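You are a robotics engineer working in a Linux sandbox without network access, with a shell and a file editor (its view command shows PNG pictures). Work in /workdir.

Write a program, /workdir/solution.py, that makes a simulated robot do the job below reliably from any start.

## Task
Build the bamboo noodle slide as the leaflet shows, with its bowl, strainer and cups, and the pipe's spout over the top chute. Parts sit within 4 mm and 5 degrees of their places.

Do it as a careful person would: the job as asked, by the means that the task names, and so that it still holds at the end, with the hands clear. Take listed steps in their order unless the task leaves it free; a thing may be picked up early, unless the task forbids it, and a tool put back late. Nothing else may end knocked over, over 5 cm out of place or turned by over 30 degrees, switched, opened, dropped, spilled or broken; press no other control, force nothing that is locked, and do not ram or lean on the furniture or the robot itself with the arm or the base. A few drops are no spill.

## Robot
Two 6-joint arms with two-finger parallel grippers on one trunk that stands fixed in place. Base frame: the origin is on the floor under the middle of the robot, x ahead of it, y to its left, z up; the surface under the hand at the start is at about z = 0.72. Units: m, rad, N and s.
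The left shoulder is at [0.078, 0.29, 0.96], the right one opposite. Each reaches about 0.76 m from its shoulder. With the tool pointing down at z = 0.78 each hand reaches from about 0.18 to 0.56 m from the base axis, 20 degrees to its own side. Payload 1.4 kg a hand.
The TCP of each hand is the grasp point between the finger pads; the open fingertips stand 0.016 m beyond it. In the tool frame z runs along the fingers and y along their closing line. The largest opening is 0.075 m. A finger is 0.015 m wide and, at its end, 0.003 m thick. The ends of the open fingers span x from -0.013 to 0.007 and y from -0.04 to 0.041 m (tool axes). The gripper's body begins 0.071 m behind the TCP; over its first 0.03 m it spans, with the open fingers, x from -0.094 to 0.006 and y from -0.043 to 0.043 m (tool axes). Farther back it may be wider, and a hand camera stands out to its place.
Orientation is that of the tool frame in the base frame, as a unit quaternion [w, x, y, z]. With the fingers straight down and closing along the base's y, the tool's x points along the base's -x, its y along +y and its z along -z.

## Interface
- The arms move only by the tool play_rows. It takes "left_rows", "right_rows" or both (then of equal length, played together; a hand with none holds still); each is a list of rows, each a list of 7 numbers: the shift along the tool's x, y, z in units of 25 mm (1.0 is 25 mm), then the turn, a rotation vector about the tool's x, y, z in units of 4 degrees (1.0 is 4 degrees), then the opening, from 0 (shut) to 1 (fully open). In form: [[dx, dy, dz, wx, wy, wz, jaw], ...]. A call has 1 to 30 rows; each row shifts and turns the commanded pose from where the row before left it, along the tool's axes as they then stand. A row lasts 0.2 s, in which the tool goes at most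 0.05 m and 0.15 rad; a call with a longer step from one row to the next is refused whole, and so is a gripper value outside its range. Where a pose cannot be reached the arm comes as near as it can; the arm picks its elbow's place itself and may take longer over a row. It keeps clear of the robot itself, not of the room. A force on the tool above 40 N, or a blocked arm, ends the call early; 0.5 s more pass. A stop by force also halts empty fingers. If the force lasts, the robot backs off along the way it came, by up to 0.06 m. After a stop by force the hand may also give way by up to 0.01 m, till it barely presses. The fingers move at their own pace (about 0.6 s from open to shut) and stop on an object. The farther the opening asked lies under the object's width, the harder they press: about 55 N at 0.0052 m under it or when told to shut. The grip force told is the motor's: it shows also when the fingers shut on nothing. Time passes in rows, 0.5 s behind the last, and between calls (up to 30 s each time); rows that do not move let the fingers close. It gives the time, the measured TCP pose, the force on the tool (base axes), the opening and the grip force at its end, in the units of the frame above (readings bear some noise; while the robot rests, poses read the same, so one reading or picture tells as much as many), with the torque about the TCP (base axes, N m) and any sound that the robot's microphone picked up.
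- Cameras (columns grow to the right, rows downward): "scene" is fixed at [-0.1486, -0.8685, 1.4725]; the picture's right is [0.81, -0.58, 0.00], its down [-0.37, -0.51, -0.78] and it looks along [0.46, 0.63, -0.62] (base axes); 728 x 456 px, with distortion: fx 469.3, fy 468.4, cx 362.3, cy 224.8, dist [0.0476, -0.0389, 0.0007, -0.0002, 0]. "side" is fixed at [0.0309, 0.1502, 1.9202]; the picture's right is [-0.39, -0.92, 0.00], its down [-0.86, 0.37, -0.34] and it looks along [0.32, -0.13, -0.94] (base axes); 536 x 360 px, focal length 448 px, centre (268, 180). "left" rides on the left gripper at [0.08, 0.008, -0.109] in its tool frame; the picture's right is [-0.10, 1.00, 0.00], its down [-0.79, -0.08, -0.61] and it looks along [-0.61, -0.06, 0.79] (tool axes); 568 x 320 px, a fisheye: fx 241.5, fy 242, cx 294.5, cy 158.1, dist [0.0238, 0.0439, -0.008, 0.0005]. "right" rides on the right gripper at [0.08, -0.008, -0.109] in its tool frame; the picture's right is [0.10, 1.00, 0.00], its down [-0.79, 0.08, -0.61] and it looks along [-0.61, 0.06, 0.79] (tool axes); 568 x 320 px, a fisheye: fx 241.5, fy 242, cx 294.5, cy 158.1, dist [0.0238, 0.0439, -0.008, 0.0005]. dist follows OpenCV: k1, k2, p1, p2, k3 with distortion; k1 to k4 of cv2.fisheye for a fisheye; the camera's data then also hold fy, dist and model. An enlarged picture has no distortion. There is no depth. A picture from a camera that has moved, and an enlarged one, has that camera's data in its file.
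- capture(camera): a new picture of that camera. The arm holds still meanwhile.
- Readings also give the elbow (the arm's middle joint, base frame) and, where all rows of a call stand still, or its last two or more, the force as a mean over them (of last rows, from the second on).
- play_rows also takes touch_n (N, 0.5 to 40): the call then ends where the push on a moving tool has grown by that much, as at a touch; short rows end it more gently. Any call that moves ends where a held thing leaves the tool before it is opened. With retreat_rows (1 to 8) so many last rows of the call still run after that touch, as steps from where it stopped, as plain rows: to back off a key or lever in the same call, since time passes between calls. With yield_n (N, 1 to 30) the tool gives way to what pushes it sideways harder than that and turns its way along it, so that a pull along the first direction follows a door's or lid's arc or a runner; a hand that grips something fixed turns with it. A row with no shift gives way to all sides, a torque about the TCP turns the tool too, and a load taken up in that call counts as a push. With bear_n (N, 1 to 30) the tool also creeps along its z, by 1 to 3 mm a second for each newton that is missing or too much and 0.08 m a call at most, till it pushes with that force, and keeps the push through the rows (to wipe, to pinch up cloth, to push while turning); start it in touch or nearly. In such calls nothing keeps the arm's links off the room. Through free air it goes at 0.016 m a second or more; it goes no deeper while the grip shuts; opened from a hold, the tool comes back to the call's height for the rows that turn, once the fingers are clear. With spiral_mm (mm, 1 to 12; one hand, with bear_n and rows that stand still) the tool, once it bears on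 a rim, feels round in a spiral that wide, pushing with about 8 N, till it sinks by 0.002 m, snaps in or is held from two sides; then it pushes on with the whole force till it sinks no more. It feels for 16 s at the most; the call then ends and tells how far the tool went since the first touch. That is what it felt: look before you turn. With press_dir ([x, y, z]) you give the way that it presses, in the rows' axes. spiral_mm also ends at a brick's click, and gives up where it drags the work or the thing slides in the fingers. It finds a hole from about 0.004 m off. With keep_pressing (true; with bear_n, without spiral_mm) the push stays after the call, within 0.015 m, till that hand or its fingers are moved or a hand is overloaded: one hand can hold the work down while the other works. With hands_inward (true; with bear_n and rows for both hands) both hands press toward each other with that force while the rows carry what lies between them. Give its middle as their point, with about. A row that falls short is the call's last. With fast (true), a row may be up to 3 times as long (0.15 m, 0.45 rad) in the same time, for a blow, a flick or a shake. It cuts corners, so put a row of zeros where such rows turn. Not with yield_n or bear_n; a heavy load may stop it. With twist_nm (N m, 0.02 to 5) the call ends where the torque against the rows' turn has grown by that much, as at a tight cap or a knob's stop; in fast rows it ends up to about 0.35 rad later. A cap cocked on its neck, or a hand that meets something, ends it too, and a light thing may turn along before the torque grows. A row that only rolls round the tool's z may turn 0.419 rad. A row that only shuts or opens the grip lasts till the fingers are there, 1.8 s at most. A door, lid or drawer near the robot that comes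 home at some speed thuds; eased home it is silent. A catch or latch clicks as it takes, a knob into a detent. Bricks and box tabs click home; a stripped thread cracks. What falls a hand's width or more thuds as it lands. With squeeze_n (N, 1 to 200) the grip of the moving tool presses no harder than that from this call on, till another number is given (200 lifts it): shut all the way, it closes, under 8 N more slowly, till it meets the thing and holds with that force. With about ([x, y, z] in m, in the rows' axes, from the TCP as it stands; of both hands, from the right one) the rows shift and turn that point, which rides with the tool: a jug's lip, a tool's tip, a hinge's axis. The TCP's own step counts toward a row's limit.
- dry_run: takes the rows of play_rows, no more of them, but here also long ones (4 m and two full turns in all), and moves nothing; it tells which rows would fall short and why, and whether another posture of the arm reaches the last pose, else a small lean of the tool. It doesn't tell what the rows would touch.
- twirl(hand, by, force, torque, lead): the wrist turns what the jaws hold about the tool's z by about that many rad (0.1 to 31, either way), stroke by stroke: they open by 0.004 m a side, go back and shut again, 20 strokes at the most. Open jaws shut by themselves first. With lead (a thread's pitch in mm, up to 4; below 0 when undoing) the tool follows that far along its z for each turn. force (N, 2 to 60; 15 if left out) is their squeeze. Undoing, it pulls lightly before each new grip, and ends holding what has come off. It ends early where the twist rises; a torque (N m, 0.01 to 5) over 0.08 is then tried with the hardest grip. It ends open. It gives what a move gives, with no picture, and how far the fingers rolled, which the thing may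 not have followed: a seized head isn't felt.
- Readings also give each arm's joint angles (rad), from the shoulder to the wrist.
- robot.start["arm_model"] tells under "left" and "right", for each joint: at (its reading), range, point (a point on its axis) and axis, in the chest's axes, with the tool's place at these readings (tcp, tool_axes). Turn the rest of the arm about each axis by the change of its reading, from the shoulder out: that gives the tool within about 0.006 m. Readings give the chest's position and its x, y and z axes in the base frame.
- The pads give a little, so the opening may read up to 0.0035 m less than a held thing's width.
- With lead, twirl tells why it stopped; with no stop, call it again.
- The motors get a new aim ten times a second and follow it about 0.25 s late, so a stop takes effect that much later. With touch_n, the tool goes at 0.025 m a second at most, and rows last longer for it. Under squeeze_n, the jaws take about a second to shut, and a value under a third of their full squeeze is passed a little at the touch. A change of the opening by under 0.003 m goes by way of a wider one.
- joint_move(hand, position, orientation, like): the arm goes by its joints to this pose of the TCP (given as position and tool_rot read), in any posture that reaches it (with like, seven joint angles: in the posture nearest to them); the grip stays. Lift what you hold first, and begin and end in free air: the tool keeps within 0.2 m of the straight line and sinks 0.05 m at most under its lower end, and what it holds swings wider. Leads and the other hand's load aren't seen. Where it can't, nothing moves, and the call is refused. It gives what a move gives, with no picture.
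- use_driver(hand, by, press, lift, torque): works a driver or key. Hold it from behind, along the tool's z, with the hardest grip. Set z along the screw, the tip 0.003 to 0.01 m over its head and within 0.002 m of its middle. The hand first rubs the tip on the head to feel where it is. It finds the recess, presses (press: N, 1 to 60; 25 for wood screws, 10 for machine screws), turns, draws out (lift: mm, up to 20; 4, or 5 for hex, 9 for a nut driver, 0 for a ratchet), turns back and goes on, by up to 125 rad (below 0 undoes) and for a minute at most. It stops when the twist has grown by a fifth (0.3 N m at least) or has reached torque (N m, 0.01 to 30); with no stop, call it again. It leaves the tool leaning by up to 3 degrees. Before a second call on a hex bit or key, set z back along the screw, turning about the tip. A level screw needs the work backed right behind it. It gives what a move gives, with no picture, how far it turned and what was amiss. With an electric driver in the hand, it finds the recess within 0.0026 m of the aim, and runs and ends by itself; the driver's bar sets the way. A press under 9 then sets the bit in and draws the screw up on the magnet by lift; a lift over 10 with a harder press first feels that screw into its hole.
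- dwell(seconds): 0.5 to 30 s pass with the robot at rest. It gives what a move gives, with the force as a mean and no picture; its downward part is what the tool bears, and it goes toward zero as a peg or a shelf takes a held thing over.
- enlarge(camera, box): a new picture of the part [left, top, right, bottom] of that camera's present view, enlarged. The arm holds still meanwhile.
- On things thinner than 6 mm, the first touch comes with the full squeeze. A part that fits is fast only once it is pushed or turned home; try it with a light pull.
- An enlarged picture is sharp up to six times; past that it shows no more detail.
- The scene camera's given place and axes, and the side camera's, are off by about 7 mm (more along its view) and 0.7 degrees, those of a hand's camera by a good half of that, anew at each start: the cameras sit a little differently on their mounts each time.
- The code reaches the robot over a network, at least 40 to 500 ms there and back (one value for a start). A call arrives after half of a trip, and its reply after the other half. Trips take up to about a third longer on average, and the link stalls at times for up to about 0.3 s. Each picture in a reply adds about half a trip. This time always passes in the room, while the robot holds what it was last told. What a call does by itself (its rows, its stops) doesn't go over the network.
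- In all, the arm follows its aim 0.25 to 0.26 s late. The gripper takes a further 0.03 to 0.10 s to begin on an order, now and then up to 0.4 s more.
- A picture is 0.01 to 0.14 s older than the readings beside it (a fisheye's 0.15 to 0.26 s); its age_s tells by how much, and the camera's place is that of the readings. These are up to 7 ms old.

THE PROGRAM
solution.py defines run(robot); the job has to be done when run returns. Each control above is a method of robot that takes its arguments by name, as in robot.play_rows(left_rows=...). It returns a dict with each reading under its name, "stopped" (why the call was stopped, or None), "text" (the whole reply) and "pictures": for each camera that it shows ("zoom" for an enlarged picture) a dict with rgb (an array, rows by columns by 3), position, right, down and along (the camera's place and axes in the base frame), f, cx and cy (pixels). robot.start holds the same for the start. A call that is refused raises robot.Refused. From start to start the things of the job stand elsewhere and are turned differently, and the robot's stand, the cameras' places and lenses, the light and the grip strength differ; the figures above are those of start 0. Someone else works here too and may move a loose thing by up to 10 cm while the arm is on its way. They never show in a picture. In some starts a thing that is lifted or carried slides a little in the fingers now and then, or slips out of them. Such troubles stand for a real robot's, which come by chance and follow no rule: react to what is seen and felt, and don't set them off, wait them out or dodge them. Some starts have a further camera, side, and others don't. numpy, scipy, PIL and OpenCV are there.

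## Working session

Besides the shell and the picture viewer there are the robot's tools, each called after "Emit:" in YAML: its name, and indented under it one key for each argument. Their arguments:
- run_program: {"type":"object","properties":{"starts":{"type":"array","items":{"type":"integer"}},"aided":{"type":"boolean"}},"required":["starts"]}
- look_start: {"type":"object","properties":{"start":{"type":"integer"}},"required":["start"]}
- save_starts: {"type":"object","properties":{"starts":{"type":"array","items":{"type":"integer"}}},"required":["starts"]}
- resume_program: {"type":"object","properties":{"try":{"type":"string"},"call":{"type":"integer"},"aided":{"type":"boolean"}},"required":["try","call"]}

Start 0 reads:
time: 0.0
left_position: [0.3004, 0.1452, 0.973]
left_tool_rot: [0.002, 0.004, 1.0, 0.002]
left_contact_force: [0.6, 0.5, -0.4]
left_wrist_torque: [-0.03, 0.0, -0.02]
left_finger_gap: 0.0749
left_grip_force: 0.0
left_joint angles: [0.503, 0.195, 0.0, 1.637, 1.307, 1.576, 0.494]
left_elbow: [0.1218, 0.2662, 1.2189]
right_position: [0.3427, -0.5004, 0.942]
right_tool_rot: [0.002, 0.005, 1.0, -0.009]
right_contact_force: [-0.5, 0.4, 1.1]
right_wrist_torque: [0.0, -0.01, 0.03]
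right_finger_gap: 0.0749
right_grip_force: 0.0
right_joint angles: [-0.546, 0.426, 0.0, 1.456, 1.248, 1.583, -0.536]
right_elbow: [0.1699, -0.3672, 1.1999]
chest position: [0.0001, 0.0001, 0.96]
chest axes: [[1.0, 0.0, 0.0], [0.0, 1.0, 0.0], [0.0, 0.0, 1.0]]
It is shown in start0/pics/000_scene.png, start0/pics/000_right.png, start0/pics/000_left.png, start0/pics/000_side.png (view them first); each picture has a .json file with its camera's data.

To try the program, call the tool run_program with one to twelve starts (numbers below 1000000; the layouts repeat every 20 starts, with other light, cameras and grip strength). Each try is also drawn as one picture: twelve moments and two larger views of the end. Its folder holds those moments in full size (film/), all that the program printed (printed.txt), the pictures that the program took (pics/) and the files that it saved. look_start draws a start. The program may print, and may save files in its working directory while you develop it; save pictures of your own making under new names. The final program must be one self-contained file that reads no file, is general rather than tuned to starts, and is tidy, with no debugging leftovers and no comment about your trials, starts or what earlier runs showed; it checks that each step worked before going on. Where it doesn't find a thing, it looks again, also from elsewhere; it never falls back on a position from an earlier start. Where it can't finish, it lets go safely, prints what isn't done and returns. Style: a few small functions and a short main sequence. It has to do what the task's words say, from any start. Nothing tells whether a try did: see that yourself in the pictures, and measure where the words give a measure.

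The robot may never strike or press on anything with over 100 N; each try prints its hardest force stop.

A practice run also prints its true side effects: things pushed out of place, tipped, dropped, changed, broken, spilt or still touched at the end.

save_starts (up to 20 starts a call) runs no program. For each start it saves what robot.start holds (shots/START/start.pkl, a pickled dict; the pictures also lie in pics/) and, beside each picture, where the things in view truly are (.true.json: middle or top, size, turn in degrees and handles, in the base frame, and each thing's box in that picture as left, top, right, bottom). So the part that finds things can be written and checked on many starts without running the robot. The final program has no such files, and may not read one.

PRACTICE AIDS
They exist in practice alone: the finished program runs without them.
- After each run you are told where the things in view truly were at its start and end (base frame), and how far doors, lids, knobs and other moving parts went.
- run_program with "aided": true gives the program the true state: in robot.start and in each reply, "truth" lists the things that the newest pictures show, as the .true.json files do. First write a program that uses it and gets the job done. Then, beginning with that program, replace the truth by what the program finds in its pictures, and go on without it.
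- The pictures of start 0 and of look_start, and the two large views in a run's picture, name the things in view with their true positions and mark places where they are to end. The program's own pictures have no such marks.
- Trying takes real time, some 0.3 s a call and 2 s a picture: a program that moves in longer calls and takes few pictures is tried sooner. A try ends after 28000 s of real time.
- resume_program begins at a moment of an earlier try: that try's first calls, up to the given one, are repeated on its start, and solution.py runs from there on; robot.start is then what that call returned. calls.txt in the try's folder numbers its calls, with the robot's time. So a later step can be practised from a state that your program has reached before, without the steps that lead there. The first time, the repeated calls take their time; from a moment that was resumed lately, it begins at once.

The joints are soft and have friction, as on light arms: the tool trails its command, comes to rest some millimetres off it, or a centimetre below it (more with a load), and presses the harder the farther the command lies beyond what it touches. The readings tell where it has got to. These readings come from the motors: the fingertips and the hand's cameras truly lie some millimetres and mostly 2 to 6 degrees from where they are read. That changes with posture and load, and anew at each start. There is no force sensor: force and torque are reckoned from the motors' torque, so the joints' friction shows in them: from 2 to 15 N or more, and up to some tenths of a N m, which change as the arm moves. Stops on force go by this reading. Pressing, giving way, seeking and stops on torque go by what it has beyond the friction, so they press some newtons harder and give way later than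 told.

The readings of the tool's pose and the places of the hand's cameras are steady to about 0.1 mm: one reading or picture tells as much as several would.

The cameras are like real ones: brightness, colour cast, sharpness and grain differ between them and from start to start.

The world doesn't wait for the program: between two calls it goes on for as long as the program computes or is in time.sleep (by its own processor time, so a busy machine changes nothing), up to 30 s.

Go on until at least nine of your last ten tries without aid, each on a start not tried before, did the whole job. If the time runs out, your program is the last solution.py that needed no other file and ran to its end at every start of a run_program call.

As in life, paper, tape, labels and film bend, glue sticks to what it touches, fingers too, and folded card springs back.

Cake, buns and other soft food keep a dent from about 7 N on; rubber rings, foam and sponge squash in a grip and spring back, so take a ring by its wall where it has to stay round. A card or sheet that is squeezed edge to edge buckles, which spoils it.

```bash
cd /workdir; ls -laR . | head -60; for f in start0/pics/*.json; do echo $f; cat $f; echo; done; nproc; free -g; python3 -c "import cv2, scipy, numpy, sys; print(cv2.__version__, scipy.__version__, numpy.__version__, sys.version)"; pip list 2>/dev/null
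```

```text
.:
total 16
drwxr-xr-x  4 agent agent 4096 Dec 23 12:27 .
drwxr-xr-x 22 root  root  4096 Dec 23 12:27 ..
drwxr-xr-x  2 agent agent 4096 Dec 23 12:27 pics
drwxr-xr-x  3 agent agent 4096 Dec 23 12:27 start0

./pics:
total 8
drwxr-xr-x 2 agent agent 4096 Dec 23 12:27 .
drwxr-xr-x 4 agent agent 4096 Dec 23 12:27 ..

./start0:
total 12
drwxr-xr-x 3 agent agent 4096 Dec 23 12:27 .
drwxr-xr-x 4 agent agent 4096 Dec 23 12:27 ..
drwxr-xr-x 2 agent agent 4096 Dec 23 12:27 pics

./start0/pics:
total 1320
drwxr-xr-x 2 agent agent   4096 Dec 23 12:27 .
drwxr-xr-x 3 agent agent   4096 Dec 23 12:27 ..
-rw-r--r-- 1 agent agent    272 Jan  1  1970 000_left.json
-rw-r--r-- 1 agent agent 271107 Jan  1  1970 000_left.png
-rw-r--r-- 1 agent agent    270 Jan  1  1970 000_right.json
-rw-r--r-- 1 agent agent 281371 Jan  1  1970 000_right.png
-rw-r--r-- 1 agent agent    278 Jan  1  1970 000_scene.json
-rw-r--r-- 1 agent agent 429918 Jan  1  1970 000_scene.png
-rw-r--r-- 1 agent agent    199 Jan  1  1970 000_side.json
-rw-r--r-- 1 agent agent 336187 Jan  1  1970 000_side.png
start0/pics/000_left.json
{"position": [0.2197, 0.153, 1.0819], "right": [0.1066, 0.9943, 0.0051], "down": [0.784, -0.0873, 0.6146], "along": [0.6115, -0.0616, -0.7888], "f": 241.5, "cx": 294.5, "cy": 158.1, "fy": 242.0, "dist": [0.0238, 0.0439, -0.008, 0.0005], "model": "fisheye", "age_s": 0.204}
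start0/pics/000_right.json
{"position": [0.2623, -0.5055, 1.0514], "right": [-0.0873, 0.996, -0.0161], "down": [0.7862, 0.0788, 0.613], "along": [0.6118, 0.0409, -0.79], "f": 241.5, "cx": 294.5, "cy": 158.1, "fy": 242.0, "dist": [0.0238, 0.0439, -0.008, 0.0005], "model": "fisheye", "age_s": 0.24}
start0/pics/000_scene.json
{"position": [-0.1486, -0.8685, 1.4725], "right": [0.8113, -0.5846, 0.0], "down": [-0.3652, -0.5068, -0.7809], "along": [0.4565, 0.6335, -0.6247], "f": 469.3, "cx": 362.3, "cy": 224.8, "fy": 468.4, "dist": [0.0476, -0.0389, 0.0007, -0.0002, 0], "model": "radial", "age_s": 0.05}
start0/pics/000_side.json
{"position": [0.0309, 0.1502, 1.9202], "right": [-0.3904, -0.9206, 0.0], "down": [-0.8644, 0.3665, -0.3442], "along": [0.3169, -0.1344, -0.9389], "f": 448.0, "cx": 268.0, "cy": 180.0, "age_s": 0.042}
2
               total        used        free      shared  buff/cache   available
Mem:               3           0           3           0           0           3
Swap:              0           0           0
4.12.0 1.16.1 2.3.5 3.13.15 (main, Aug  5 2026, 12:25:43) [GCC 15.3.0]
```

View /workdir/start0/pics/000_scene.png

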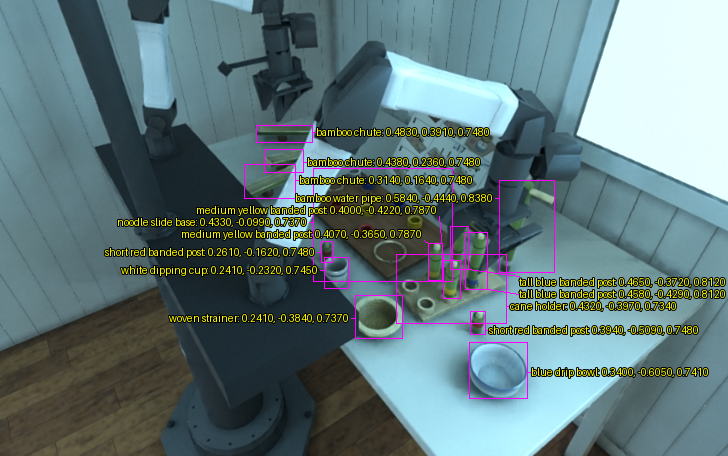

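View /workdir/start0/pics/000_side.png

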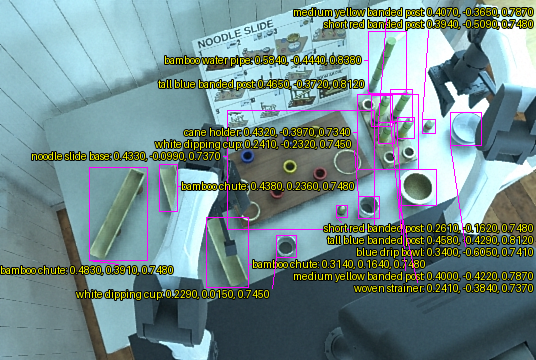

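View /workdir/start0/pics/000_left.png

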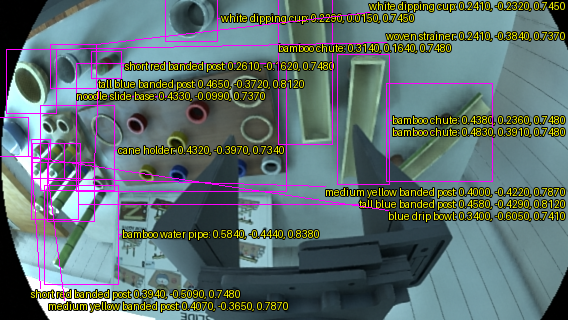

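View /workdir/start0/pics/000_right.png

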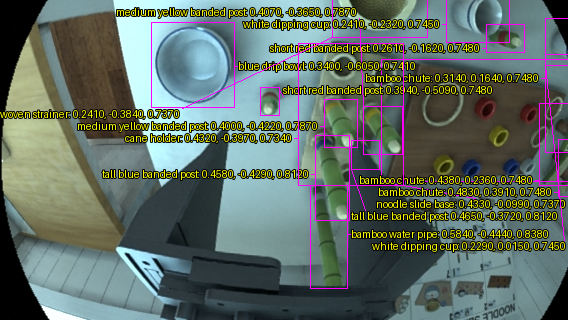

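Emit:
save_starts:
  starts: [0,1,2,3,4,5,6,7,8,9,10,11,12,13,14,15,16,17,18,19]

```text
shots/0: start.pkl, pics/000_scene.true.json, pics/000_right.true.json, pics/000_left.true.json, pics/000_side.true.json
shots/1: start.pkl, pics/000_scene.true.json, pics/000_right.true.json, pics/000_left.true.json, pics/000_side.true.json
shots/2: start.pkl, pics/000_scene.true.json, pics/000_right.true.json, pics/000_left.true.json, pics/000_side.true.json
shots/3: start.pkl, pics/000_scene.true.json, pics/000_right.true.json, pics/000_left.true.json, pics/000_side.true.json
shots/4: start.pkl, pics/000_scene.true.json, pics/000_right.true.json, pics/000_left.true.json, pics/000_side.true.json
shots/5: start.pkl, pics/000_scene.true.json, pics/000_right.true.json, pics/000_left.true.json, pics/000_side.true.json
shots/6: start.pkl, pics/000_scene.true.json, pics/000_right.true.json, pics/000_left.true.json, pics/000_side.true.json
shots/7: start.pkl, pics/000_scene.true.json, pics/000_right.true.json, pics/000_left.true.json, pics/000_side.true.json
shots/8: start.pkl, pics/000_scene.true.json, pics/000_right.true.json, pics/000_left.true.json, pics/000_side.true.json
shots/9: start.pkl, pics/000_scene.true.json, pics/000_right.true.json, pics/000_left.true.json, pics/000_side.true.json
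shots/10: start.pkl, pics/000_scene.true.json, pics/000_right.true.json, pics/000_left.true.json, pics/000_side.true.json
shots/11: start.pkl, pics/000_scene.true.json, pics/000_right.true.json, pics/000_left.true.json, pics/000_side.true.json
shots/12: start.pkl, pics/000_scene.true.json, pics/000_right.true.json, pics/000_left.true.json, pics/000_side.true.json
shots/13: start.pkl, pics/000_scene.true.json, pics/000_right.true.json, pics/000_left.true.json, pics/000_side.true.json
shots/14: start.pkl, pics/000_scene.true.json, pics/000_right.true.json, pics/000_left.true.json, pics/000_side.true.json
shots/15: start.pkl, pics/000_scene.true.json, pics/000_right.true.json, pics/000_left.true.json, pics/000_side.true.json
shots/16: start.pkl, pics/000_scene.true.json, pics/000_right.true.json, pics/000_left.true.json, pics/000_side.true.json
shots/17: start.pkl, pics/000_scene.true.json, pics/000_right.true.json, pics/000_left.true.json, pics/000_side.true.json
shots/18: start.pkl, pics/000_scene.true.json, pics/000_right.true.json, pics/000_left.true.json, pics/000_side.true.json
shots/19: start.pkl, pics/000_scene.true.json, pics/000_right.true.json, pics/000_left.true.json, pics/000_side.true.json
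```

```bash
cd /workdir; ls shots/0 shots/0/pics; cat shots/0/pics/000_side.true.json; python3 -c "
import pickle
d=pickle.load(open('shots/0/start.pkl','rb'))
for k,v in d.items():
    if k=='pictures':
        for c,p in v.items(): print(c,{a:(b if a!='rgb' else b.shape) for a,b in p.items()})
    else: print(k,repr(v))
"
```

```text
shots/0:
pics
start.pkl

shots/0/pics:
000_left.json
000_left.png
000_left.true.json
000_right.json
000_right.png
000_right.true.json
000_scene.json
000_scene.png
000_scene.true.json
000_side.json
000_side.png
000_side.true.json
{"time_s": 0.0, "things": [{"name": "noodle slide base", "centre": [0.433, -0.099, 0.737], "size": [0.4, 0.216, 0.035], "yaw": -89.0, "tilt": 0, "foot_top_z": [0.72, 0.755], "box": [227, 110, 374, 229]}, {"name": "short red banded post", "centre": [0.394, -0.509, 0.748], "size": [0.024, 0.024, 0.056], "yaw": -167.0, "tilt": 0, "foot_top_z": [0.72, 0.775], "box": [422, 119, 435, 133]}, {"name": "short red banded post", "centre": [0.261, -0.162, 0.748], "size": [0.024, 0.024, 0.056], "yaw": -88.0, "tilt": 0, "foot_top_z": [0.72, 0.775], "box": [336, 205, 347, 217]}, {"name": "bamboo chute", "centre": [0.314, 0.164, 0.748], "size": [0.25, 0.046, 0.057], "yaw": -179.0, "tilt": 0, "foot_top_z": [0.72, 0.777], "box": [206, 217, 248, 287]}, {"name": "medium yellow banded post", "centre": [0.407, -0.365, 0.787], "size": [0.024, 0.024, 0.106], "yaw": -97.0, "tilt": 0, "foot_top_z": [0.734, 0.839], "box": [378, 122, 394, 143]}, {"name": "medium yellow banded post", "centre": [0.4, -0.422, 0.787], "size": [0.024, 0.024, 0.106], "yaw": -97.0, "tilt": 0, "foot_top_z": [0.734, 0.839], "box": [397, 117, 414, 138]}, {"name": "bamboo chute", "centre": [0.438, 0.236, 0.748], "size": [0.25, 0.046, 0.057], "yaw": -2.0, "tilt": 0, "foot_top_z":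 [0.72, 0.777], "box": [159, 164, 177, 211]}, {"name": "tall blue banded post", "centre": [0.465, -0.372, 0.812], "size": [0.024, 0.024, 0.156], "yaw": -97.0, "tilt": 0, "foot_top_z": [0.734, 0.889], "box": [371, 95, 392, 126]}, {"name": "tall blue banded post", "centre": [0.458, -0.429, 0.812], "size": [0.024, 0.024, 0.156], "yaw": -97.0, "tilt": 0, "foot_top_z": [0.734, 0.889], "box": [390, 89, 412, 121]}, {"name": "bamboo chute", "centre": [0.483, 0.391, 0.748], "size": [0.25, 0.046, 0.057], "yaw": 135.0, "tilt": 0, "foot_top_z": [0.72, 0.777], "box": [89, 167, 147, 260]}, {"name": "bamboo water pipe", "centre": [0.584, -0.444, 0.838], "size": [0.069, 0.024, 0.236], "yaw": -71.0, "tilt": 0, "foot_top_z": [0.72, 0.956], "box": [368, 31, 406, 93]}, {"name": "blue drip bowl", "centre": [0.34, -0.605, 0.741], "size": [0.098, 0.096, 0.042], "yaw": -102.0, "tilt": 0, "foot_top_z": [0.72, 0.762], "box": [450, 112, 481, 145]}, {"name": "woven strainer", "centre": [0.241, -0.384, 0.737], "size": [0.1, 0.1, 0.034], "yaw": -82.0, "tilt": 0, "foot_top_z": [0.72, 0.754], "box": [399, 169, 436, 205]}, {"name": "white dipping cup", "centre": [0.229, 0.015, 0.745], "size": [0.052, 0.052, 0.05], "yaw": 31.0, "tilt": 0, "foot_top_z": [0.72, 0.77], "box": [276, 235, 296, 257]}, {"name": "white dipping cup", "centre": [0.241, -0.232, 0.745], "size": [0.052, 0.052, 0.05], "yaw": -3.0, "tilt": 0, "foot_top_z": [0.72, 0.77], "box": [358, 196, 379, 218]}, {"name": "cane holder", "centre": [0.432, -0.397, 0.734], "size": [0.104, 0.22, 0.028], "yaw": -97.0, "tilt": 0, "foot_top_z": [0.72, 0.748], "box": [357, 94, 418, 169]}]}stopped None
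text 'time: 0.0\nleft_position: [0.3004, 0.1452, 0.973]\nleft_tool_rot: [0.002, 0.004, 1.0, 0.002]\nleft_contact_force: [0.6, 0.5, -0.4]\nleft_wrist_torque: [-0.03, 0.0, -0.02]\nleft_finger_gap: 0.0749\nleft_grip_force: 0.0\nleft_joint angles: [0.503, 0.195, 0.0, 1.637, 1.307, 1.576, 0.494]\nleft_elbow: [0.1218, 0.2662, 1.2189]\nright_position: [0.3427, -0.5004, 0.942]\nright_tool_rot: [0.002, 0.005, 1.0, -0.009]\nright_contact_force: [-0.5, 0.4, 1.1]\nright_wrist_torque: [0.0, -0.01, 0.03]\nright_finger_gap: 0.0749\nright_grip_force: 0.0\nright_joint angles: [-0.546, 0.426, 0.0, 1.456, 1.248, 1.583, -0.536]\nright_elbow: [0.1699, -0.3672, 1.1999]\nchest position: [0.0001, 0.0001, 0.96]\nchest axes: [[1.0, 0.0, 0.0], [0.0, 1.0, 0.0], [0.0, 0.0, 1.0]]'
time 0.0
left_position [0.3004, 0.1452, 0.973]
left_tool_rot [0.002, 0.004, 1.0, 0.002]
left_contact_force [0.6, 0.5, -0.4]
left_wrist_torque [-0.03, 0.0, -0.02]
left_finger_gap 0.0749
left_grip_force 0.0
left_joint angles [0.503, 0.195, 0.0, 1.637, 1.307, 1.576, 0.494]
left_elbow [0.1218, 0.2662, 1.2189]
right_position [0.3427, -0.5004, 0.942]
right_tool_rot [0.002, 0.005, 1.0, -0.009]
right_contact_force [-0.5, 0.4, 1.1]
right_wrist_torque [0.0, -0.01, 0.03]
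right_finger_gap 0.0749
right_grip_force 0.0
right_joint angles [-0.546, 0.426, 0.0, 1.456, 1.248, 1.583, -0.536]
right_elbow [0.1699, -0.3672, 1.1999]
chest position [0.0001, 0.0001, 0.96]
chest axes [[1.0, 0.0, 0.0], [0.0, 1.0, 0.0], [0.0, 0.0, 1.0]]
scene {'position': array([-0.1486, -0.8685,  1.4725]), 'right': array([ 0.8113, -0.5846,  0.    ]), 'down': array([-0.3652, -0.5068, -0.7809]), 'along': array([ 0.4565,  0.6335, -0.6247]), 'f': 469.3, 'cx': 362.3, 'cy': 224.8, 'fy': 468.4, 'dist': array([ 0.0476, -0.0389,  0.0007, -0.0002,  0.    ]), 'model': 'radial', 'age_s': 0.05, 'rgb': (456, 728, 3)}
right {'position': array([ 0.2623, -0.5055,  1.0514]), 'right': array([-0.0873,  0.996 , -0.0161]), 'down': array([0.7862, 0.0788, 0.613 ]), 'along': array([ 0.6118,  0.0409, -0.79  ]), 'f': 241.5, 'cx': 294.5, 'cy': 158.1, 'fy': 242.0, 'dist': array([ 0.0238,  0.0439, -0.008 ,  0.0005]), 'model': 'fisheye', 'age_s': 0.24, 'rgb': (320, 568, 3)}
left {'position': array([0.2197, 0.153 , 1.0819]), 'right': array([0.1066, 0.9943, 0.0051]), 'down': array([ 0.784 , -0.0873,  0.6146]), 'along': array([ 0.6115, -0.0616, -0.7888]), 'f': 241.5, 'cx': 294.5, 'cy': 158.1, 'fy': 242.0, 'dist': array([ 0.0238,  0.0439, -0.008 ,  0.0005]), 'model': 'fisheye', 'age_s': 0.204, 'rgb': (320, 568, 3)}
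side {'position': array([0.0309, 0.1502, 1.9202]), 'right': array([-0.3904, -0.9206,  0.    ]), 'down': array([-0.8644,  0.3665, -0.3442]), 'along': array([ 0.3169, -0.1344, -0.9389]), 'f': 448.0, 'cx': 268.0, 'cy': 180.0, 'age_s': 0.042, 'rgb': (360, 536, 3)}
arm_model {'left': {'at': [0.50248, 0.1953, 0.0, 1.63712, 1.30708, 1.57621, 0.4934], 'range': [[-2.58309, 3.01942], [-1.53589, 2.05949], [0.0, 0.0], [0.03491, 3.05433], [-1.53589, 1.53589], [0.03491, 3.10669], [-2.05949, 2.05949]], 'point': [[0.06, 0.3, -0.0409], [0.0775, 0.2903, 0.0], [0.0775, 0.2903, 0.0], [0.1224, 0.2657, 0.259], [0.3434, 0.1442, 0.2535], [0.3782, 0.1252, 0.1796], [0.3437, 0.1443, 0.1442]], 'axis': [[0.0, 0.0, -1.0], [0.4816, 0.8764, 0.0], [0.0, 0.0, 0.0], [0.4816, 0.8764, 0.0], [0.4816, 0.8764, 0.0], [0.8764, -0.4816, 0.0021], [-0.0044, -0.0038, 1.0]], 'slides': [False, False, False, False, False, False, False], 'tcp': [0.3003, 0.1452, 0.0131], 'tool_axes': [[-1.0, 0.009, -0.0044], [0.009, 1.0, 0.0038], [0.0044, 0.0038, -1.0]]}, 'right': {'at': [-0.54594, 0.42656, 0.0, 1.4556, 1.24791, 1.58354, -0.53599], 'range': [[-2.58309, 3.01942], [-1.53589, 2.05949], [0.0, 0.0], [0.03491, 3.05433], [-1.53589, 1.53589], [0.03491, 3.10669], [-2.05949, 2.05949]], 'point': [[0.06, -0.3, -0.0409], [0.0771, -0.3104, 0.0], [0.0771, -0.3104, 0.0], [0.1705, -0.3671, 0.2403], [0.3855, -0.4977, 0.2224], [0.42, -0.5187, 0.1488], [0.3863, -0.4988, 0.1131]], 'axis': [[0.0, 0.0, 1.0], [0.5192, 0.8547, 0.0], [0.0, 0.0, 0.0], [0.5192, 0.8547, 0.0], [0.5192, 0.8547, 0.0], [-0.8546, 0.5191, -0.0115], [0.0032, -0.0169, -0.9999]], 'slides': [False, False, False, False, False, False, False], 'tcp': [0.3427, -0.5005, -0.0181], 'tool_axes': [[-0.9999, 0.0099, -0.0034], [0.0099, 0.9998, -0.0168], [0.0032, -0.0169, -0.9999]]}}
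```

```bash
cd /workdir; mkdir -p dev v; cat > dev/truth.py <<'E'
import json,glob,sys
def things(s):
    out=[]
    for f in sorted(glob.glob(f'/workdir/shots/{s}/pics/*.true.json')):
        for t in json.load(open(f))['things']:
            if not any(o['name']==t['name'] and o['centre']==t['centre'] for o in out): out.append(t)
    return sorted(out,key=lambda t:t['name'])
if __name__=='__main__':
    import pickle
    for s in range(20):
        d=pickle.load(open(f'/workdir/shots/{s}/start.pkl','rb'))
        print('--',s,list(d['pictures']),d['left_position'],d['right_position'],d['chest position'], d['pictures']['scene']['position'])
        for t in things(s): print('  ',t['name'][:14].ljust(14),t['centre'],t['size'],t['yaw'],t['tilt'],t['foot_top_z'],{k:v for k,v in t.items() if k not in('name','centre','size','yaw','tilt','foot_top_z','box')} or '')
E
python3 dev/truth.py | head -190
```

```text
-- 0 ['scene', 'right', 'left', 'side'] [0.3004, 0.1452, 0.973] [0.3427, -0.5004, 0.942] [0.0001, 0.0001, 0.96] [-0.1486 -0.8685  1.4725]
   bamboo chute   [0.314, 0.164, 0.748] [0.25, 0.046, 0.057] -179.0 0 [0.72, 0.777] 
   bamboo chute   [0.438, 0.236, 0.748] [0.25, 0.046, 0.057] -2.0 0 [0.72, 0.777] 
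   bamboo chute   [0.483, 0.391, 0.748] [0.25, 0.046, 0.057] 135.0 0 [0.72, 0.777] 
   bamboo water p [0.584, -0.444, 0.838] [0.069, 0.024, 0.236] -71.0 0 [0.72, 0.956] 
   blue drip bowl [0.34, -0.605, 0.741] [0.098, 0.096, 0.042] -102.0 0 [0.72, 0.762] 
   cane holder    [0.432, -0.397, 0.734] [0.104, 0.22, 0.028] -97.0 0 [0.72, 0.748] 
   medium yellow  [0.407, -0.365, 0.787] [0.024, 0.024, 0.106] -97.0 0 [0.734, 0.839] 
   medium yellow  [0.4, -0.422, 0.787] [0.024, 0.024, 0.106] -97.0 0 [0.734, 0.839] 
   noodle slide b [0.433, -0.099, 0.737] [0.4, 0.216, 0.035] -89.0 0 [0.72, 0.755] 
   short red band [0.394, -0.509, 0.748] [0.024, 0.024, 0.056] -167.0 0 [0.72, 0.775] 
   short red band [0.261, -0.162, 0.748] [0.024, 0.024, 0.056] -88.0 0 [0.72, 0.775] 
   tall blue band [0.465, -0.372, 0.812] [0.024, 0.024, 0.156] -97.0 0 [0.734, 0.889] 
   tall blue band [0.458, -0.429, 0.812] [0.024, 0.024, 0.156] -97.0 0 [0.734, 0.889] 
   white dipping  [0.229, 0.015, 0.745] [0.052, 0.052, 0.05] 31.0 0 [0.72, 0.77] 
   white dipping  [0.241, -0.232, 0.745] [0.052, 0.052, 0.05] -3.0 0 [0.72, 0.77] 
   woven strainer [0.241, -0.384, 0.737] [0.1, 0.1, 0.034] -82.0 0 [0.72, 0.754] 
-- 1 ['scene', 'right', 'left', 'side'] [0.3462, 0.1923, 0.9411] [0.2757, -0.4455, 0.9829] [-0.0, -0.0001, 0.9599] [ 0.8587 -1.274   1.6424]
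   bamboo chute   [0.515, 0.169, 0.748] [0.25, 0.046, 0.057] -178.0 0 [0.72, 0.777] 
   bamboo chute   [0.431, 0.249, 0.748] [0.25, 0.046, 0.057] 0.0 0 [0.72, 0.777] 
   bamboo chute   [0.58, 0.367, 0.748] [0.25, 0.046, 0.057] -15.0 0 [0.72, 0.777] 
   bamboo water p [0.649, -0.343, 0.852] [0.069, 0.024, 0.236] -1.0 0 [0.734, 0.97] 
   blue drip bowl [0.369, -0.618, 0.741] [0.098, 0.096, 0.042] 35.0 0 [0.72, 0.762] 
   cane holder    [0.539, -0.37, 0.734] [0.104, 0.22, 0.028] -91.0 0 [0.72, 0.748] 
   medium yellow  [0.511, -0.341, 0.787] [0.024, 0.024, 0.106] -91.0 0 [0.734, 0.839] 
   medium yellow  [0.51, -0.399, 0.787] [0.024, 0.024, 0.106] -91.0 0 [0.734, 0.839] 
   noodle slide b [0.505, -0.087, 0.737] [0.4, 0.216, 0.035] -93.0 0 [0.72, 0.755] 
   short red band [0.513, -0.462, 0.748] [0.024, 0.024, 0.056] -29.0 0 [0.72, 0.775] 
   short red band [0.641, -0.422, 0.762] [0.024, 0.024, 0.056] -160.0 0 [0.734, 0.789] 
   tall blue band [0.568, -0.342, 0.812] [0.024, 0.024, 0.156] -91.0 0 [0.734, 0.889] 
   tall blue band [0.568, -0.4, 0.812] [0.024, 0.024, 0.156] -91.0 0 [0.734, 0.889] 
   white dipping  [0.314, -0.236, 0.745] [0.052, 0.052, 0.05] 55.0 0 [0.72, 0.77] 
   white dipping  [0.326, 0.003, 0.745] [0.052, 0.052, 0.05] -123.0 0 [0.72, 0.77] 
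   woven strainer [0.34, -0.377, 0.737] [0.1, 0.1, 0.034] -90.0 0 [0.72, 0.754] 
-- 2 ['scene', 'right', 'left', 'side'] [0.2573, 0.0834, 0.9907] [0.3149, -0.5374, 0.9423] [0.0001, 0.0001, 0.9599] [ 0.7725 -0.8762  1.6374]
   bamboo chute   [0.456, 0.113, 0.748] [0.25, 0.046, 0.057] 178.0 0 [0.72, 0.777] 
   bamboo chute   [0.45, 0.185, 0.748] [0.25, 0.046, 0.057] -1.0 0 [0.72, 0.777] 
   bamboo chute   [0.537, 0.311, 0.748] [0.25, 0.046, 0.057] 178.0 0 [0.72, 0.777] 
   bamboo water p [0.696, -0.482, 0.838] [0.069, 0.024, 0.236] 49.0 0 [0.72, 0.956] 
   blue drip bowl [0.346, -0.685, 0.741] [0.098, 0.096, 0.042] -150.0 0 [0.72, 0.762] 
   cane holder    [0.555, -0.464, 0.734] [0.104, 0.22, 0.028] -95.0 0 [0.72, 0.748] 
   medium yellow  [0.529, -0.433, 0.787] [0.024, 0.024, 0.106] -95.0 0 [0.734, 0.839] 
   medium yellow  [0.524, -0.491, 0.787] [0.024, 0.024, 0.106] -95.0 0 [0.734, 0.839] 
   noodle slide b [0.489, -0.141, 0.737] [0.4, 0.216, 0.035] -88.0 0 [0.72, 0.755] 
   short red band [0.395, -0.56, 0.748] [0.024, 0.024, 0.056] -147.0 0 [0.72, 0.775] 
   short red band [0.281, -0.257, 0.748] [0.024, 0.024, 0.056] -55.0 0 [0.72, 0.775] 
   tall blue band [0.587, -0.438, 0.812] [0.024, 0.024, 0.156] -95.0 0 [0.734, 0.889] 
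   tall blue band [0.582, -0.496, 0.812] [0.024, 0.024, 0.156] -95.0 0 [0.734, 0.889] 
   white dipping  [0.306, -0.016, 0.745] [0.052, 0.052, 0.05] 53.0 0 [0.72, 0.77] 
   white dipping  [0.287, -0.159, 0.745] [0.052, 0.052, 0.05] 155.0 0 [0.72, 0.77] 
   woven strainer [0.301, -0.472, 0.737] [0.1, 0.1, 0.034] 163.0 0 [0.72, 0.754] 
-- 3 ['scene', 'right', 'left', 'side'] [0.3421, 0.203, 0.9412] [0.3361, -0.5085, 0.941] [0.0001, -0.0001, 0.9598] [ 0.7993 -0.9024  1.4302]
   bamboo chute   [0.574, 0.153, 0.748] [0.25, 0.046, 0.057] 6.0 0 [0.72, 0.777] 
   bamboo chute   [0.595, 0.231, 0.748] [0.25, 0.046, 0.057] -1.0 0 [0.72, 0.777] 
   bamboo chute   [0.569, 0.397, 0.748] [0.25, 0.046, 0.057] 25.0 0 [0.72, 0.777] 
   bamboo water p [0.625, -0.489, 0.838] [0.069, 0.024, 0.236] -28.0 0 [0.72, 0.956] 
   blue drip bowl [0.387, -0.539, 0.741] [0.098, 0.096, 0.042] 2.0 0 [0.72, 0.762] 
   cane holder    [0.617, -0.38, 0.734] [0.104, 0.22, 0.028] -91.0 0 [0.72, 0.748] 
   medium yellow  [0.589, -0.35, 0.787] [0.024, 0.024, 0.106] -91.0 0 [0.734, 0.839] 
   medium yellow  [0.588, -0.408, 0.787] [0.024, 0.024, 0.106] -91.0 0 [0.734, 0.839] 
   noodle slide b [0.586, -0.105, 0.737] [0.4, 0.216, 0.035] -88.0 0 [0.72, 0.755] 
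   short red band [0.416, -0.27, 0.748] [0.024, 0.024, 0.056] -84.0 0 [0.72, 0.775] 
   short red band [0.48, -0.514, 0.748] [0.024, 0.024, 0.056] 84.0 0 [0.72, 0.775] 
   tall blue band [0.647, -0.352, 0.812] [0.024, 0.024, 0.156] -91.0 0 [0.734, 0.889] 
   tall blue band [0.646, -0.41, 0.812] [0.024, 0.024, 0.156] -91.0 0 [0.734, 0.889] 
   white dipping  [0.38, 0.057, 0.745] [0.052, 0.052, 0.05] -63.0 0 [0.72, 0.77] 
   white dipping  [0.372, -0.088, 0.745] [0.052, 0.052, 0.05] 175.0 0 [0.72, 0.77] 
   woven strainer [0.382, -0.395, 0.737] [0.1, 0.1, 0.034] -35.0 0 [0.72, 0.754] 
-- 4 ['scene', 'right', 'left', 'side'] [0.3228, 0.2293, 1.0006] [0.2951, -0.4047, 0.9692] [-0.0002, 0.0001, 0.9601] [ 0.7357 -0.7445  1.522 ]
   bamboo chute   [0.518, 0.261, 0.748] [0.25, 0.046, 0.057] 180.0 0 [0.72, 0.777] 
   bamboo chute   [0.651, 0.338, 0.748] [0.25, 0.046, 0.057] 0.0 0 [0.72, 0.777] 
   bamboo chute   [0.528, 0.472, 0.748] [0.25, 0.046, 0.057] 0.0 0 [0.72, 0.777] 
   bamboo water p [0.68, -0.385, 0.838] [0.069, 0.024, 0.236] -135.0 0 [0.72, 0.956] 
   blue drip bowl [0.57, -0.443, 0.741] [0.098, 0.096, 0.042] 96.0 0 [0.72, 0.762] 
   cane holder    [0.577, -0.298, 0.734] [0.104, 0.22, 0.028] -91.0 0 [0.72, 0.748] 
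   medium yellow  [0.548, -0.269, 0.787] [0.024, 0.024, 0.106] -91.0 0 [0.734, 0.839] 
   medium yellow  [0.548, -0.327, 0.787] [0.024, 0.024, 0.106] -91.0 0 [0.734, 0.839] 
   noodle slide b [0.572, 0.0, 0.737] [0.4, 0.216, 0.035] -90.0 0 [0.72, 0.755] 
   short red band [0.369, -0.445, 0.748] [0.024, 0.024, 0.056] 98.0 0 [0.72, 0.775] 
   short red band [0.439, -0.211, 0.732] [0.024, 0.024, 0.056] -135.0 90 [0.718, 0.746] 
   tall blue band [0.606, -0.269, 0.812] [0.024, 0.024, 0.156] -91.0 0 [0.734, 0.889] 
   tall blue band [0.606, -0.327, 0.812] [0.024, 0.024, 0.156] -91.0 0 [0.734, 0.889] 
   white dipping  [0.394, 0.084, 0.745] [0.052, 0.052, 0.05] -167.0 0 [0.72, 0.77] 
   white dipping  [0.381, -0.045, 0.745] [0.052, 0.052, 0.05] 29.0 0 [0.72, 0.77] 
   woven strainer [0.358, -0.232, 0.737] [0.1, 0.1, 0.034] -115.0 0 [0.72, 0.754] 
-- 5 ['scene', 'right', 'left', 'side'] [0.3103, 0.2473, 0.9839] [0.3883, -0.4265, 0.9323] [0.0, -0.0001, 0.9601] [-0.4242 -0.8902  2.2009]
   bamboo chute   [0.279, 0.179, 0.748] [0.25, 0.046, 0.057] 102.0 0 [0.72, 0.777] 
   bamboo chute   [0.57, 0.341, 0.748] [0.25, 0.046, 0.057] -24.0 0 [0.72, 0.777] 
   bamboo chute   [0.386, 0.521, 0.748] [0.25, 0.046, 0.057] 15.0 0 [0.72, 0.777] 
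   bamboo water p [0.572, -0.245, 0.852] [0.069, 0.024, 0.236] 56.0 0 [0.734, 0.97] 
   blue drip bowl [0.288, -0.442, 0.741] [0.098, 0.096, 0.042] 141.0 0 [0.72, 0.762] 
   cane holder    [0.482, -0.261, 0.734] [0.104, 0.22, 0.028] -86.0 0 [0.72, 0.748] 
   medium yellow  [0.451, -0.234, 0.787] [0.024, 0.024, 0.106] -86.0 0 [0.734, 0.839] 
   medium yellow  [0.455, -0.292, 0.787] [0.024, 0.024, 0.106] -86.0 0 [0.734, 0.839] 
   noodle slide b [0.495, 0.035, 0.737] [0.4, 0.216, 0.035] -84.0 0 [0.72, 0.755] 
   short red band [0.394, -0.443, 0.748] [0.024, 0.024, 0.056] 174.0 0 [0.72, 0.775] 
   short red band [0.518, -0.395, 0.748] [0.024, 0.024, 0.056] 121.0 0 [0.72, 0.775] 
   tall blue band [0.509, -0.23, 0.812] [0.024, 0.024, 0.156] -86.0 0 [0.734, 0.889] 
   tall blue band [0.513, -0.287, 0.812] [0.024, 0.024, 0.156] -86.0 0 [0.734, 0.889] 
   white dipping  [0.293, -0.02, 0.745] [0.052, 0.052, 0.05] 25.0 0 [0.72, 0.77] 
   white dipping  [0.266, -0.099, 0.745] [0.052, 0.052, 0.05] 93.0 0 [0.72, 0.77] 
   woven strainer [0.279, -0.25, 0.737] [0.1, 0.1, 0.034] -89.0 0 [0.72, 0.754] 
-- 6 ['scene', 'right', 'left', 'side'] [0.3566, 0.2573, 0.9401] [0.3687, -0.4623, 0.9398] [0.0, -0.0, 0.9601] [ 0.6989 -1.1152  1.712 ]
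   bamboo chute   [0.394, 0.205, 0.748] [0.25, 0.046, 0.057] 179.0 0 [0.72, 0.777] 
   bamboo chute   [0.524, 0.304, 0.748] [0.25, 0.046, 0.057] -11.0 0 [0.72, 0.777] 
   bamboo chute   [0.411, 0.424, 0.748] [0.25, 0.046, 0.057] -14.0 0 [0.72, 0.777] 
   bamboo water p [0.612, -0.391, 0.838] [0.069, 0.024, 0.236] -52.0 0 [0.72, 0.956] 
   blue drip bowl [0.233, -0.486, 0.741] [0.098, 0.096, 0.042] 43.0 0 [0.72, 0.762] 
   cane holder    [0.414, -0.328, 0.734] [0.104, 0.22, 0.028] -88.0 0 [0.72, 0.748] 
   medium yellow  [0.384, -0.3, 0.787] [0.024, 0.024, 0.106] -88.0 0 [0.734, 0.839] 
   medium yellow  [0.386, -0.358, 0.787] [0.024, 0.024, 0.106] -88.0 0 [0.734, 0.839] 
   noodle slide b [0.435, -0.045, 0.737] [0.4, 0.216, 0.035] -86.0 0 [0.72, 0.755] 
   short red band [0.344, -0.435, 0.748] [0.024, 0.024, 0.056] -124.0 0 [0.72, 0.775] 
   short red band [0.415, -0.425, 0.748] [0.024, 0.024, 0.056] 25.0 0 [0.72, 0.775] 
   tall blue band [0.442, -0.298, 0.812] [0.024, 0.024, 0.156] -88.0 0 [0.734, 0.889] 
   tall blue band [0.444, -0.356, 0.812] [0.024, 0.024, 0.156] -88.0 0 [0.734, 0.889] 
   white dipping  [0.215, 0.219, 0.745] [0.052, 0.052, 0.05] 152.0 0 [0.72, 0.77] 
   white dipping  [0.254, -0.193, 0.745] [0.052, 0.052, 0.05] 163.0 0 [0.72, 0.77] 
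   woven strainer [0.222, -0.32, 0.737] [0.1, 0.1, 0.034] 110.0 0 [0.72, 0.754] 
-- 7 ['scene', 'right', 'left', 'side'] [0.2951, 0.1565, 1.0022] [0.3392, -0.5053, 0.9424] [0.0, 0.0, 0.9601] [0.6567 0.6704 1.5798]
   bamboo chute   [0.505, 0.158, 0.748] [0.25, 0.046, 0.057] 178.0 0 [0.72, 0.777] 
   bamboo chute   [0.549, 0.235, 0.748] [0.25, 0.046, 0.057] -5.0 0 [0.72, 0.777] 
   bamboo chute   [0.452, 0.391, 0.748] [0.25, 0.046, 0.057] 37.0 0 [0.72, 0.777] 
   bamboo water p [0.55, -0.48, 0.838] [0.069, 0.024, 0.236] -71.0 0 [0.72, 0.956] 
   blue drip bowl [0.435, -0.541, 0.741] [0.098, 0.096, 0.042] 10.0 0 [0.72, 0.762] 
   cane holder    [0.54, -0.387, 0.734] [0.104, 0.22, 0.028] -90.0 0 [0.72, 0.748] 
   medium yellow  [0.511, -0.358, 0.787] [0.024, 0.024, 0.106] -90.0 0 [0.734, 0.839] 
   medium yellow  [0.511, -0.416, 0.787] [0.024, 0.024, 0.106] -90.0 0 [0.734, 0.839] 
   noodle slide b [0.566, -0.107, 0.737] [0.4, 0.216, 0.035] -89.0 0 [0.72, 0.755] 
   short red band [0.361, -0.238, 0.748] [0.024, 0.024, 0.056] 108.0 0 [0.72, 0.775] 
   short red band [0.296, -0.159, 0.748] [0.024, 0.024, 0.056] 88.0 0 [0.72, 0.775] 
   tall blue band [0.569, -0.358, 0.812] [0.024, 0.024, 0.156] -90.0 0 [0.734, 0.889] 
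   tall blue band [0.569, -0.416, 0.812] [0.024, 0.024, 0.156] -90.0 0 [0.734, 0.889] 
   white dipping  [0.323, 0.184, 0.745] [0.052, 0.052, 0.05] -66.0 0 [0.72, 0.77] 
   white dipping  [0.331, -0.016, 0.745] [0.052, 0.052, 0.05] -85.0 0 [0.72, 0.77] 
   woven strainer [0.346, -0.383, 0.737] [0.1, 0.1, 0.034] 129.0 0 [0.72, 0.754] 
-- 8 ['scene', 'right', 'left', 'side'] [0.2969, 0.1554, 0.9683] [0.2754, -0.4487, 0.9776] [-0.0001, 0.0, 0.96] [ 0.4929 -0.798   1.6229]
   bamboo chute   [0.463, 0.157, 0.748] [0.25, 0.046, 0.057] -179.0 0 [0.72, 0.777] 
   bamboo chute   [0.596, 0.23, 0.748] [0.25, 0.046, 0.057] -3.0 0 [0.72, 0.777] 
   bamboo chute   [0.534, 0.378, 0.748] [0.25, 0.046, 0.057] 149.0 0 [0.72, 0.777] 
   bamboo water p [0.572, -0.543, 0.838] [0.069, 0.024, 0.236] -56.0 0 [0.72, 0.956] 
   blue drip bowl [0.348, -0.527, 0.741] [0.098, 0.096, 0.042] -26.0 0 [0.72, 0.762] 
   cane holder    [0.594, -0.407, 0.734] [0.104, 0.22, 0.028] -94.0 0 [0.72, 0.748] 
   medium yellow  [0.567, -0.376, 0.787] [0.024, 0.024, 0.106] -94.0 0 [0.734, 0.839] 
   medium yellow  [0.563, -0.434, 0.787] [0.024, 0.024, 0.106] -94.0 0 [0.734, 0.839] 
   noodle slide b [0.54, -0.114, 0.737] [0.4, 0.216, 0.035] -89.0 0 [0.72, 0.755] 
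   short red band [0.36, -0.231, 0.748] [0.024, 0.024, 0.056] 130.0 0 [0.72, 0.775] 
   short red band [0.67, -0.434, 0.762] [0.024, 0.024, 0.056] 160.0 0 [0.734, 0.789] 
   tall blue band [0.625, -0.381, 0.812] [0.024, 0.024, 0.156] -94.0 0 [0.734, 0.889] 
   tall blue band [0.621, -0.439, 0.812] [0.024, 0.024, 0.156] -94.0 0 [0.734, 0.889] 
   white dipping  [0.377, 0.067, 0.745] [0.052, 0.052, 0.05] -50.0 0 [0.72, 0.77] 
   white dipping  [0.342, -0.059, 0.745] [0.052, 0.052, 0.05] -170.0 0 [0.72, 0.77] 
   woven strainer [0.317, -0.321, 0.737] [0.1, 0.1, 0.034] -98.0 0 [0.72, 0.754] 
-- 9 ['scene', 'right', 'left', 'side'] [0.3589, 0.3109, 0.9659] [0.389, -0.4217, 0.9322] [-0.0001, -0.0, 0.96] [ 0.6139 -0.7289  1.6514]
   bamboo chute   [0.447, 0.316, 0.748] [0.25, 0.046, 0.057] 12.0 0 [0.72, 0.777] 
   bamboo chute   [0.647, 0.513, 0.748] [0.25, 0.046, 0.057] 10.0 0 [0.72, 0.777] 
   bamboo chute   [0.473, 0.419, 0.748] [0.25, 0.046, 0.057] -175.0 0 [0.72, 0.777] 
   bamboo water p [0.655, -0.274, 0.838] [0.069, 0.024, 0.236] -167.0 0 [0.72, 0.956] 
   blue drip bowl [0.356, -0.441, 0.741] [0.098, 0.096, 0.042] -49.0 0 [0.72, 0.762] 
   cane holder    [0.546, -0.286, 0.734] [0.104, 0.22, 0.028] -96.0 0 [0.72, 0.748] 
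   medium yellow  [0.52, -0.254, 0.787] [0.024, 0.024, 0.106] -96.0 0 [0.734, 0.839] 
   medium yellow  [0.514, -0.311, 0.787] [0.024, 0.024, 0.106] -96.0 0 [0.734, 0.839] 
   noodle slide b [0.547, 0.034, 0.737] [0.4, 0.216, 0.035] -93.0 0 [0.72, 0.755] 
   short red band [0.546, -0.411, 0.748] [0.024, 0.024, 0.056] 138.0 0 [0.72, 0.775] 
   short red band [0.47, -0.457, 0.748] [0.024, 0.024, 0.056] 133.0 0 [0.72, 0.775] 
   tall blue band [0.578, -0.26, 0.812] [0.024, 0.024, 0.156] -96.0 0 [0.734, 0.889] 
   tall blue band [0.572, -0.318, 0.812] [0.024, 0.024, 0.156] -96.0 0 [0.734, 0.889] 
   white dipping  [0.308, 0.089, 0.745] [0.052, 0.052, 0.05] 9.0 0 [0.72, 0.77] 
   white dipping  [0.351, -0.121, 0.745] [0.052, 0.052, 0.05] -44.0 0 [0.72, 0.77] 
   woven strainer [0.305, -0.251, 0.737] [0.1, 0.1, 0.034] -97.0 0 [0.72, 0.754] 
-- 10 ['scene', 'right', 'left', 'side'] [0.3369, 0.2036, 0.9399] [0.2935, -0.4083, 0.9878] [-0.0001, -0.0001, 0.9601] [ 0.8721 -0.7305  1.4975]
   bamboo chute   [0.432, 0.208, 0.748] [0.25, 0.046, 0.057] 179.0 0 [0.72, 0.777] 
   bamboo chute   [0.488, 0.282, 0.748] [0.25, 0.046, 0.057] -2.0 0 [0.72, 0.777] 
   bamboo chute   [0.462, 0.441, 0.748] [0.25, 0.046, 0.057] 127.0 0 [0.72, 0.777] 
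   bamboo water p [0.317, -0.256, 0.838] [0.069, 0.024, 0.236] -152.0 0 [0.72, 0.956] 
   blue drip bowl [0.482, -0.48, 0.741] [0.098, 0.096, 0.042] -22.0 0 [0.72, 0.762] 
   cane holder    [0.541, -0.33, 0.734] [0.104, 0.22, 0.028] -90.0 0 [0.72, 0.748] 
   medium yellow  [0.513, -0.301, 0.787] [0.024, 0.024, 0.106] -90.0 0 [0.734, 0.839] 
   medium yellow  [0.512, -0.359, 0.787] [0.024, 0.024, 0.106] -90.0 0 [0.734, 0.839] 
   noodle slide b [0.518, -0.059, 0.737] [0.4, 0.216, 0.035] -91.0 0 [0.72, 0.755] 
   short red band [0.325, -0.203, 0.748] [0.024, 0.024, 0.056] -170.0 0 [0.72, 0.775] 
   short red band [0.295, -0.516, 0.748] [0.024, 0.024, 0.056] 21.0 0 [0.72, 0.775] 
   tall blue band [0.571, -0.301, 0.812] [0.024, 0.024, 0.156] -90.0 0 [0.734, 0.889] 
   tall blue band [0.57, -0.359, 0.812] [0.024, 0.024, 0.156] -90.0 0 [0.734, 0.889] 
   white dipping  [0.333, 0.1, 0.745] [0.052, 0.052, 0.05] 19.0 0 [0.72, 0.77] 
   white dipping  [0.323, -0.006, 0.745] [0.052, 0.052, 0.05] -102.0 0 [0.72, 0.77] 
   woven strainer [0.336, -0.122, 0.737] [0.1, 0.1, 0.034] -93.0 0 [0.72, 0.754] 
-- 11 ['scene', 'right', 'left', 'side'] [0.3029, 0.1396, 0.9938] [0.3483, -0.4933, 0.9426] [-0.0, -0.0001, 0.9599] [0.7908 0.5801 1.6634]
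   bamboo chute   [0.516, 0.157, 0.748] [0.25, 0.046, 0.057] 172.0 0 [0.72, 0.777] 
   bamboo chute   [0.489, 0.262, 0.748] [0.25, 0.046, 0.057] -2.0 0 [0.72, 0.777] 
```

```bash
cd /workdir; python3 -c "
import pickle,numpy as np,cv2
for g in range(0,20,10):
  ims=[]
  for s in range(g,g+10):
    d=pickle.load(open(f'shots/{s}/start.pkl','rb'))
    im=cv2.resize(d['pictures']['scene']['rgb'][:,:,::-1],(640,400));cv2.putText(im,str(s),(5,30),0,1,(0,0,255),2)
    ims.append(im)
  ims+= [ims[0]*0]*2
  cv2.imwrite(f'v/scene{g}.png',np.vstack([np.hstack(ims[i:i+3]) for i in range(0,12,3)]))
"
```

```text
(no output)
```

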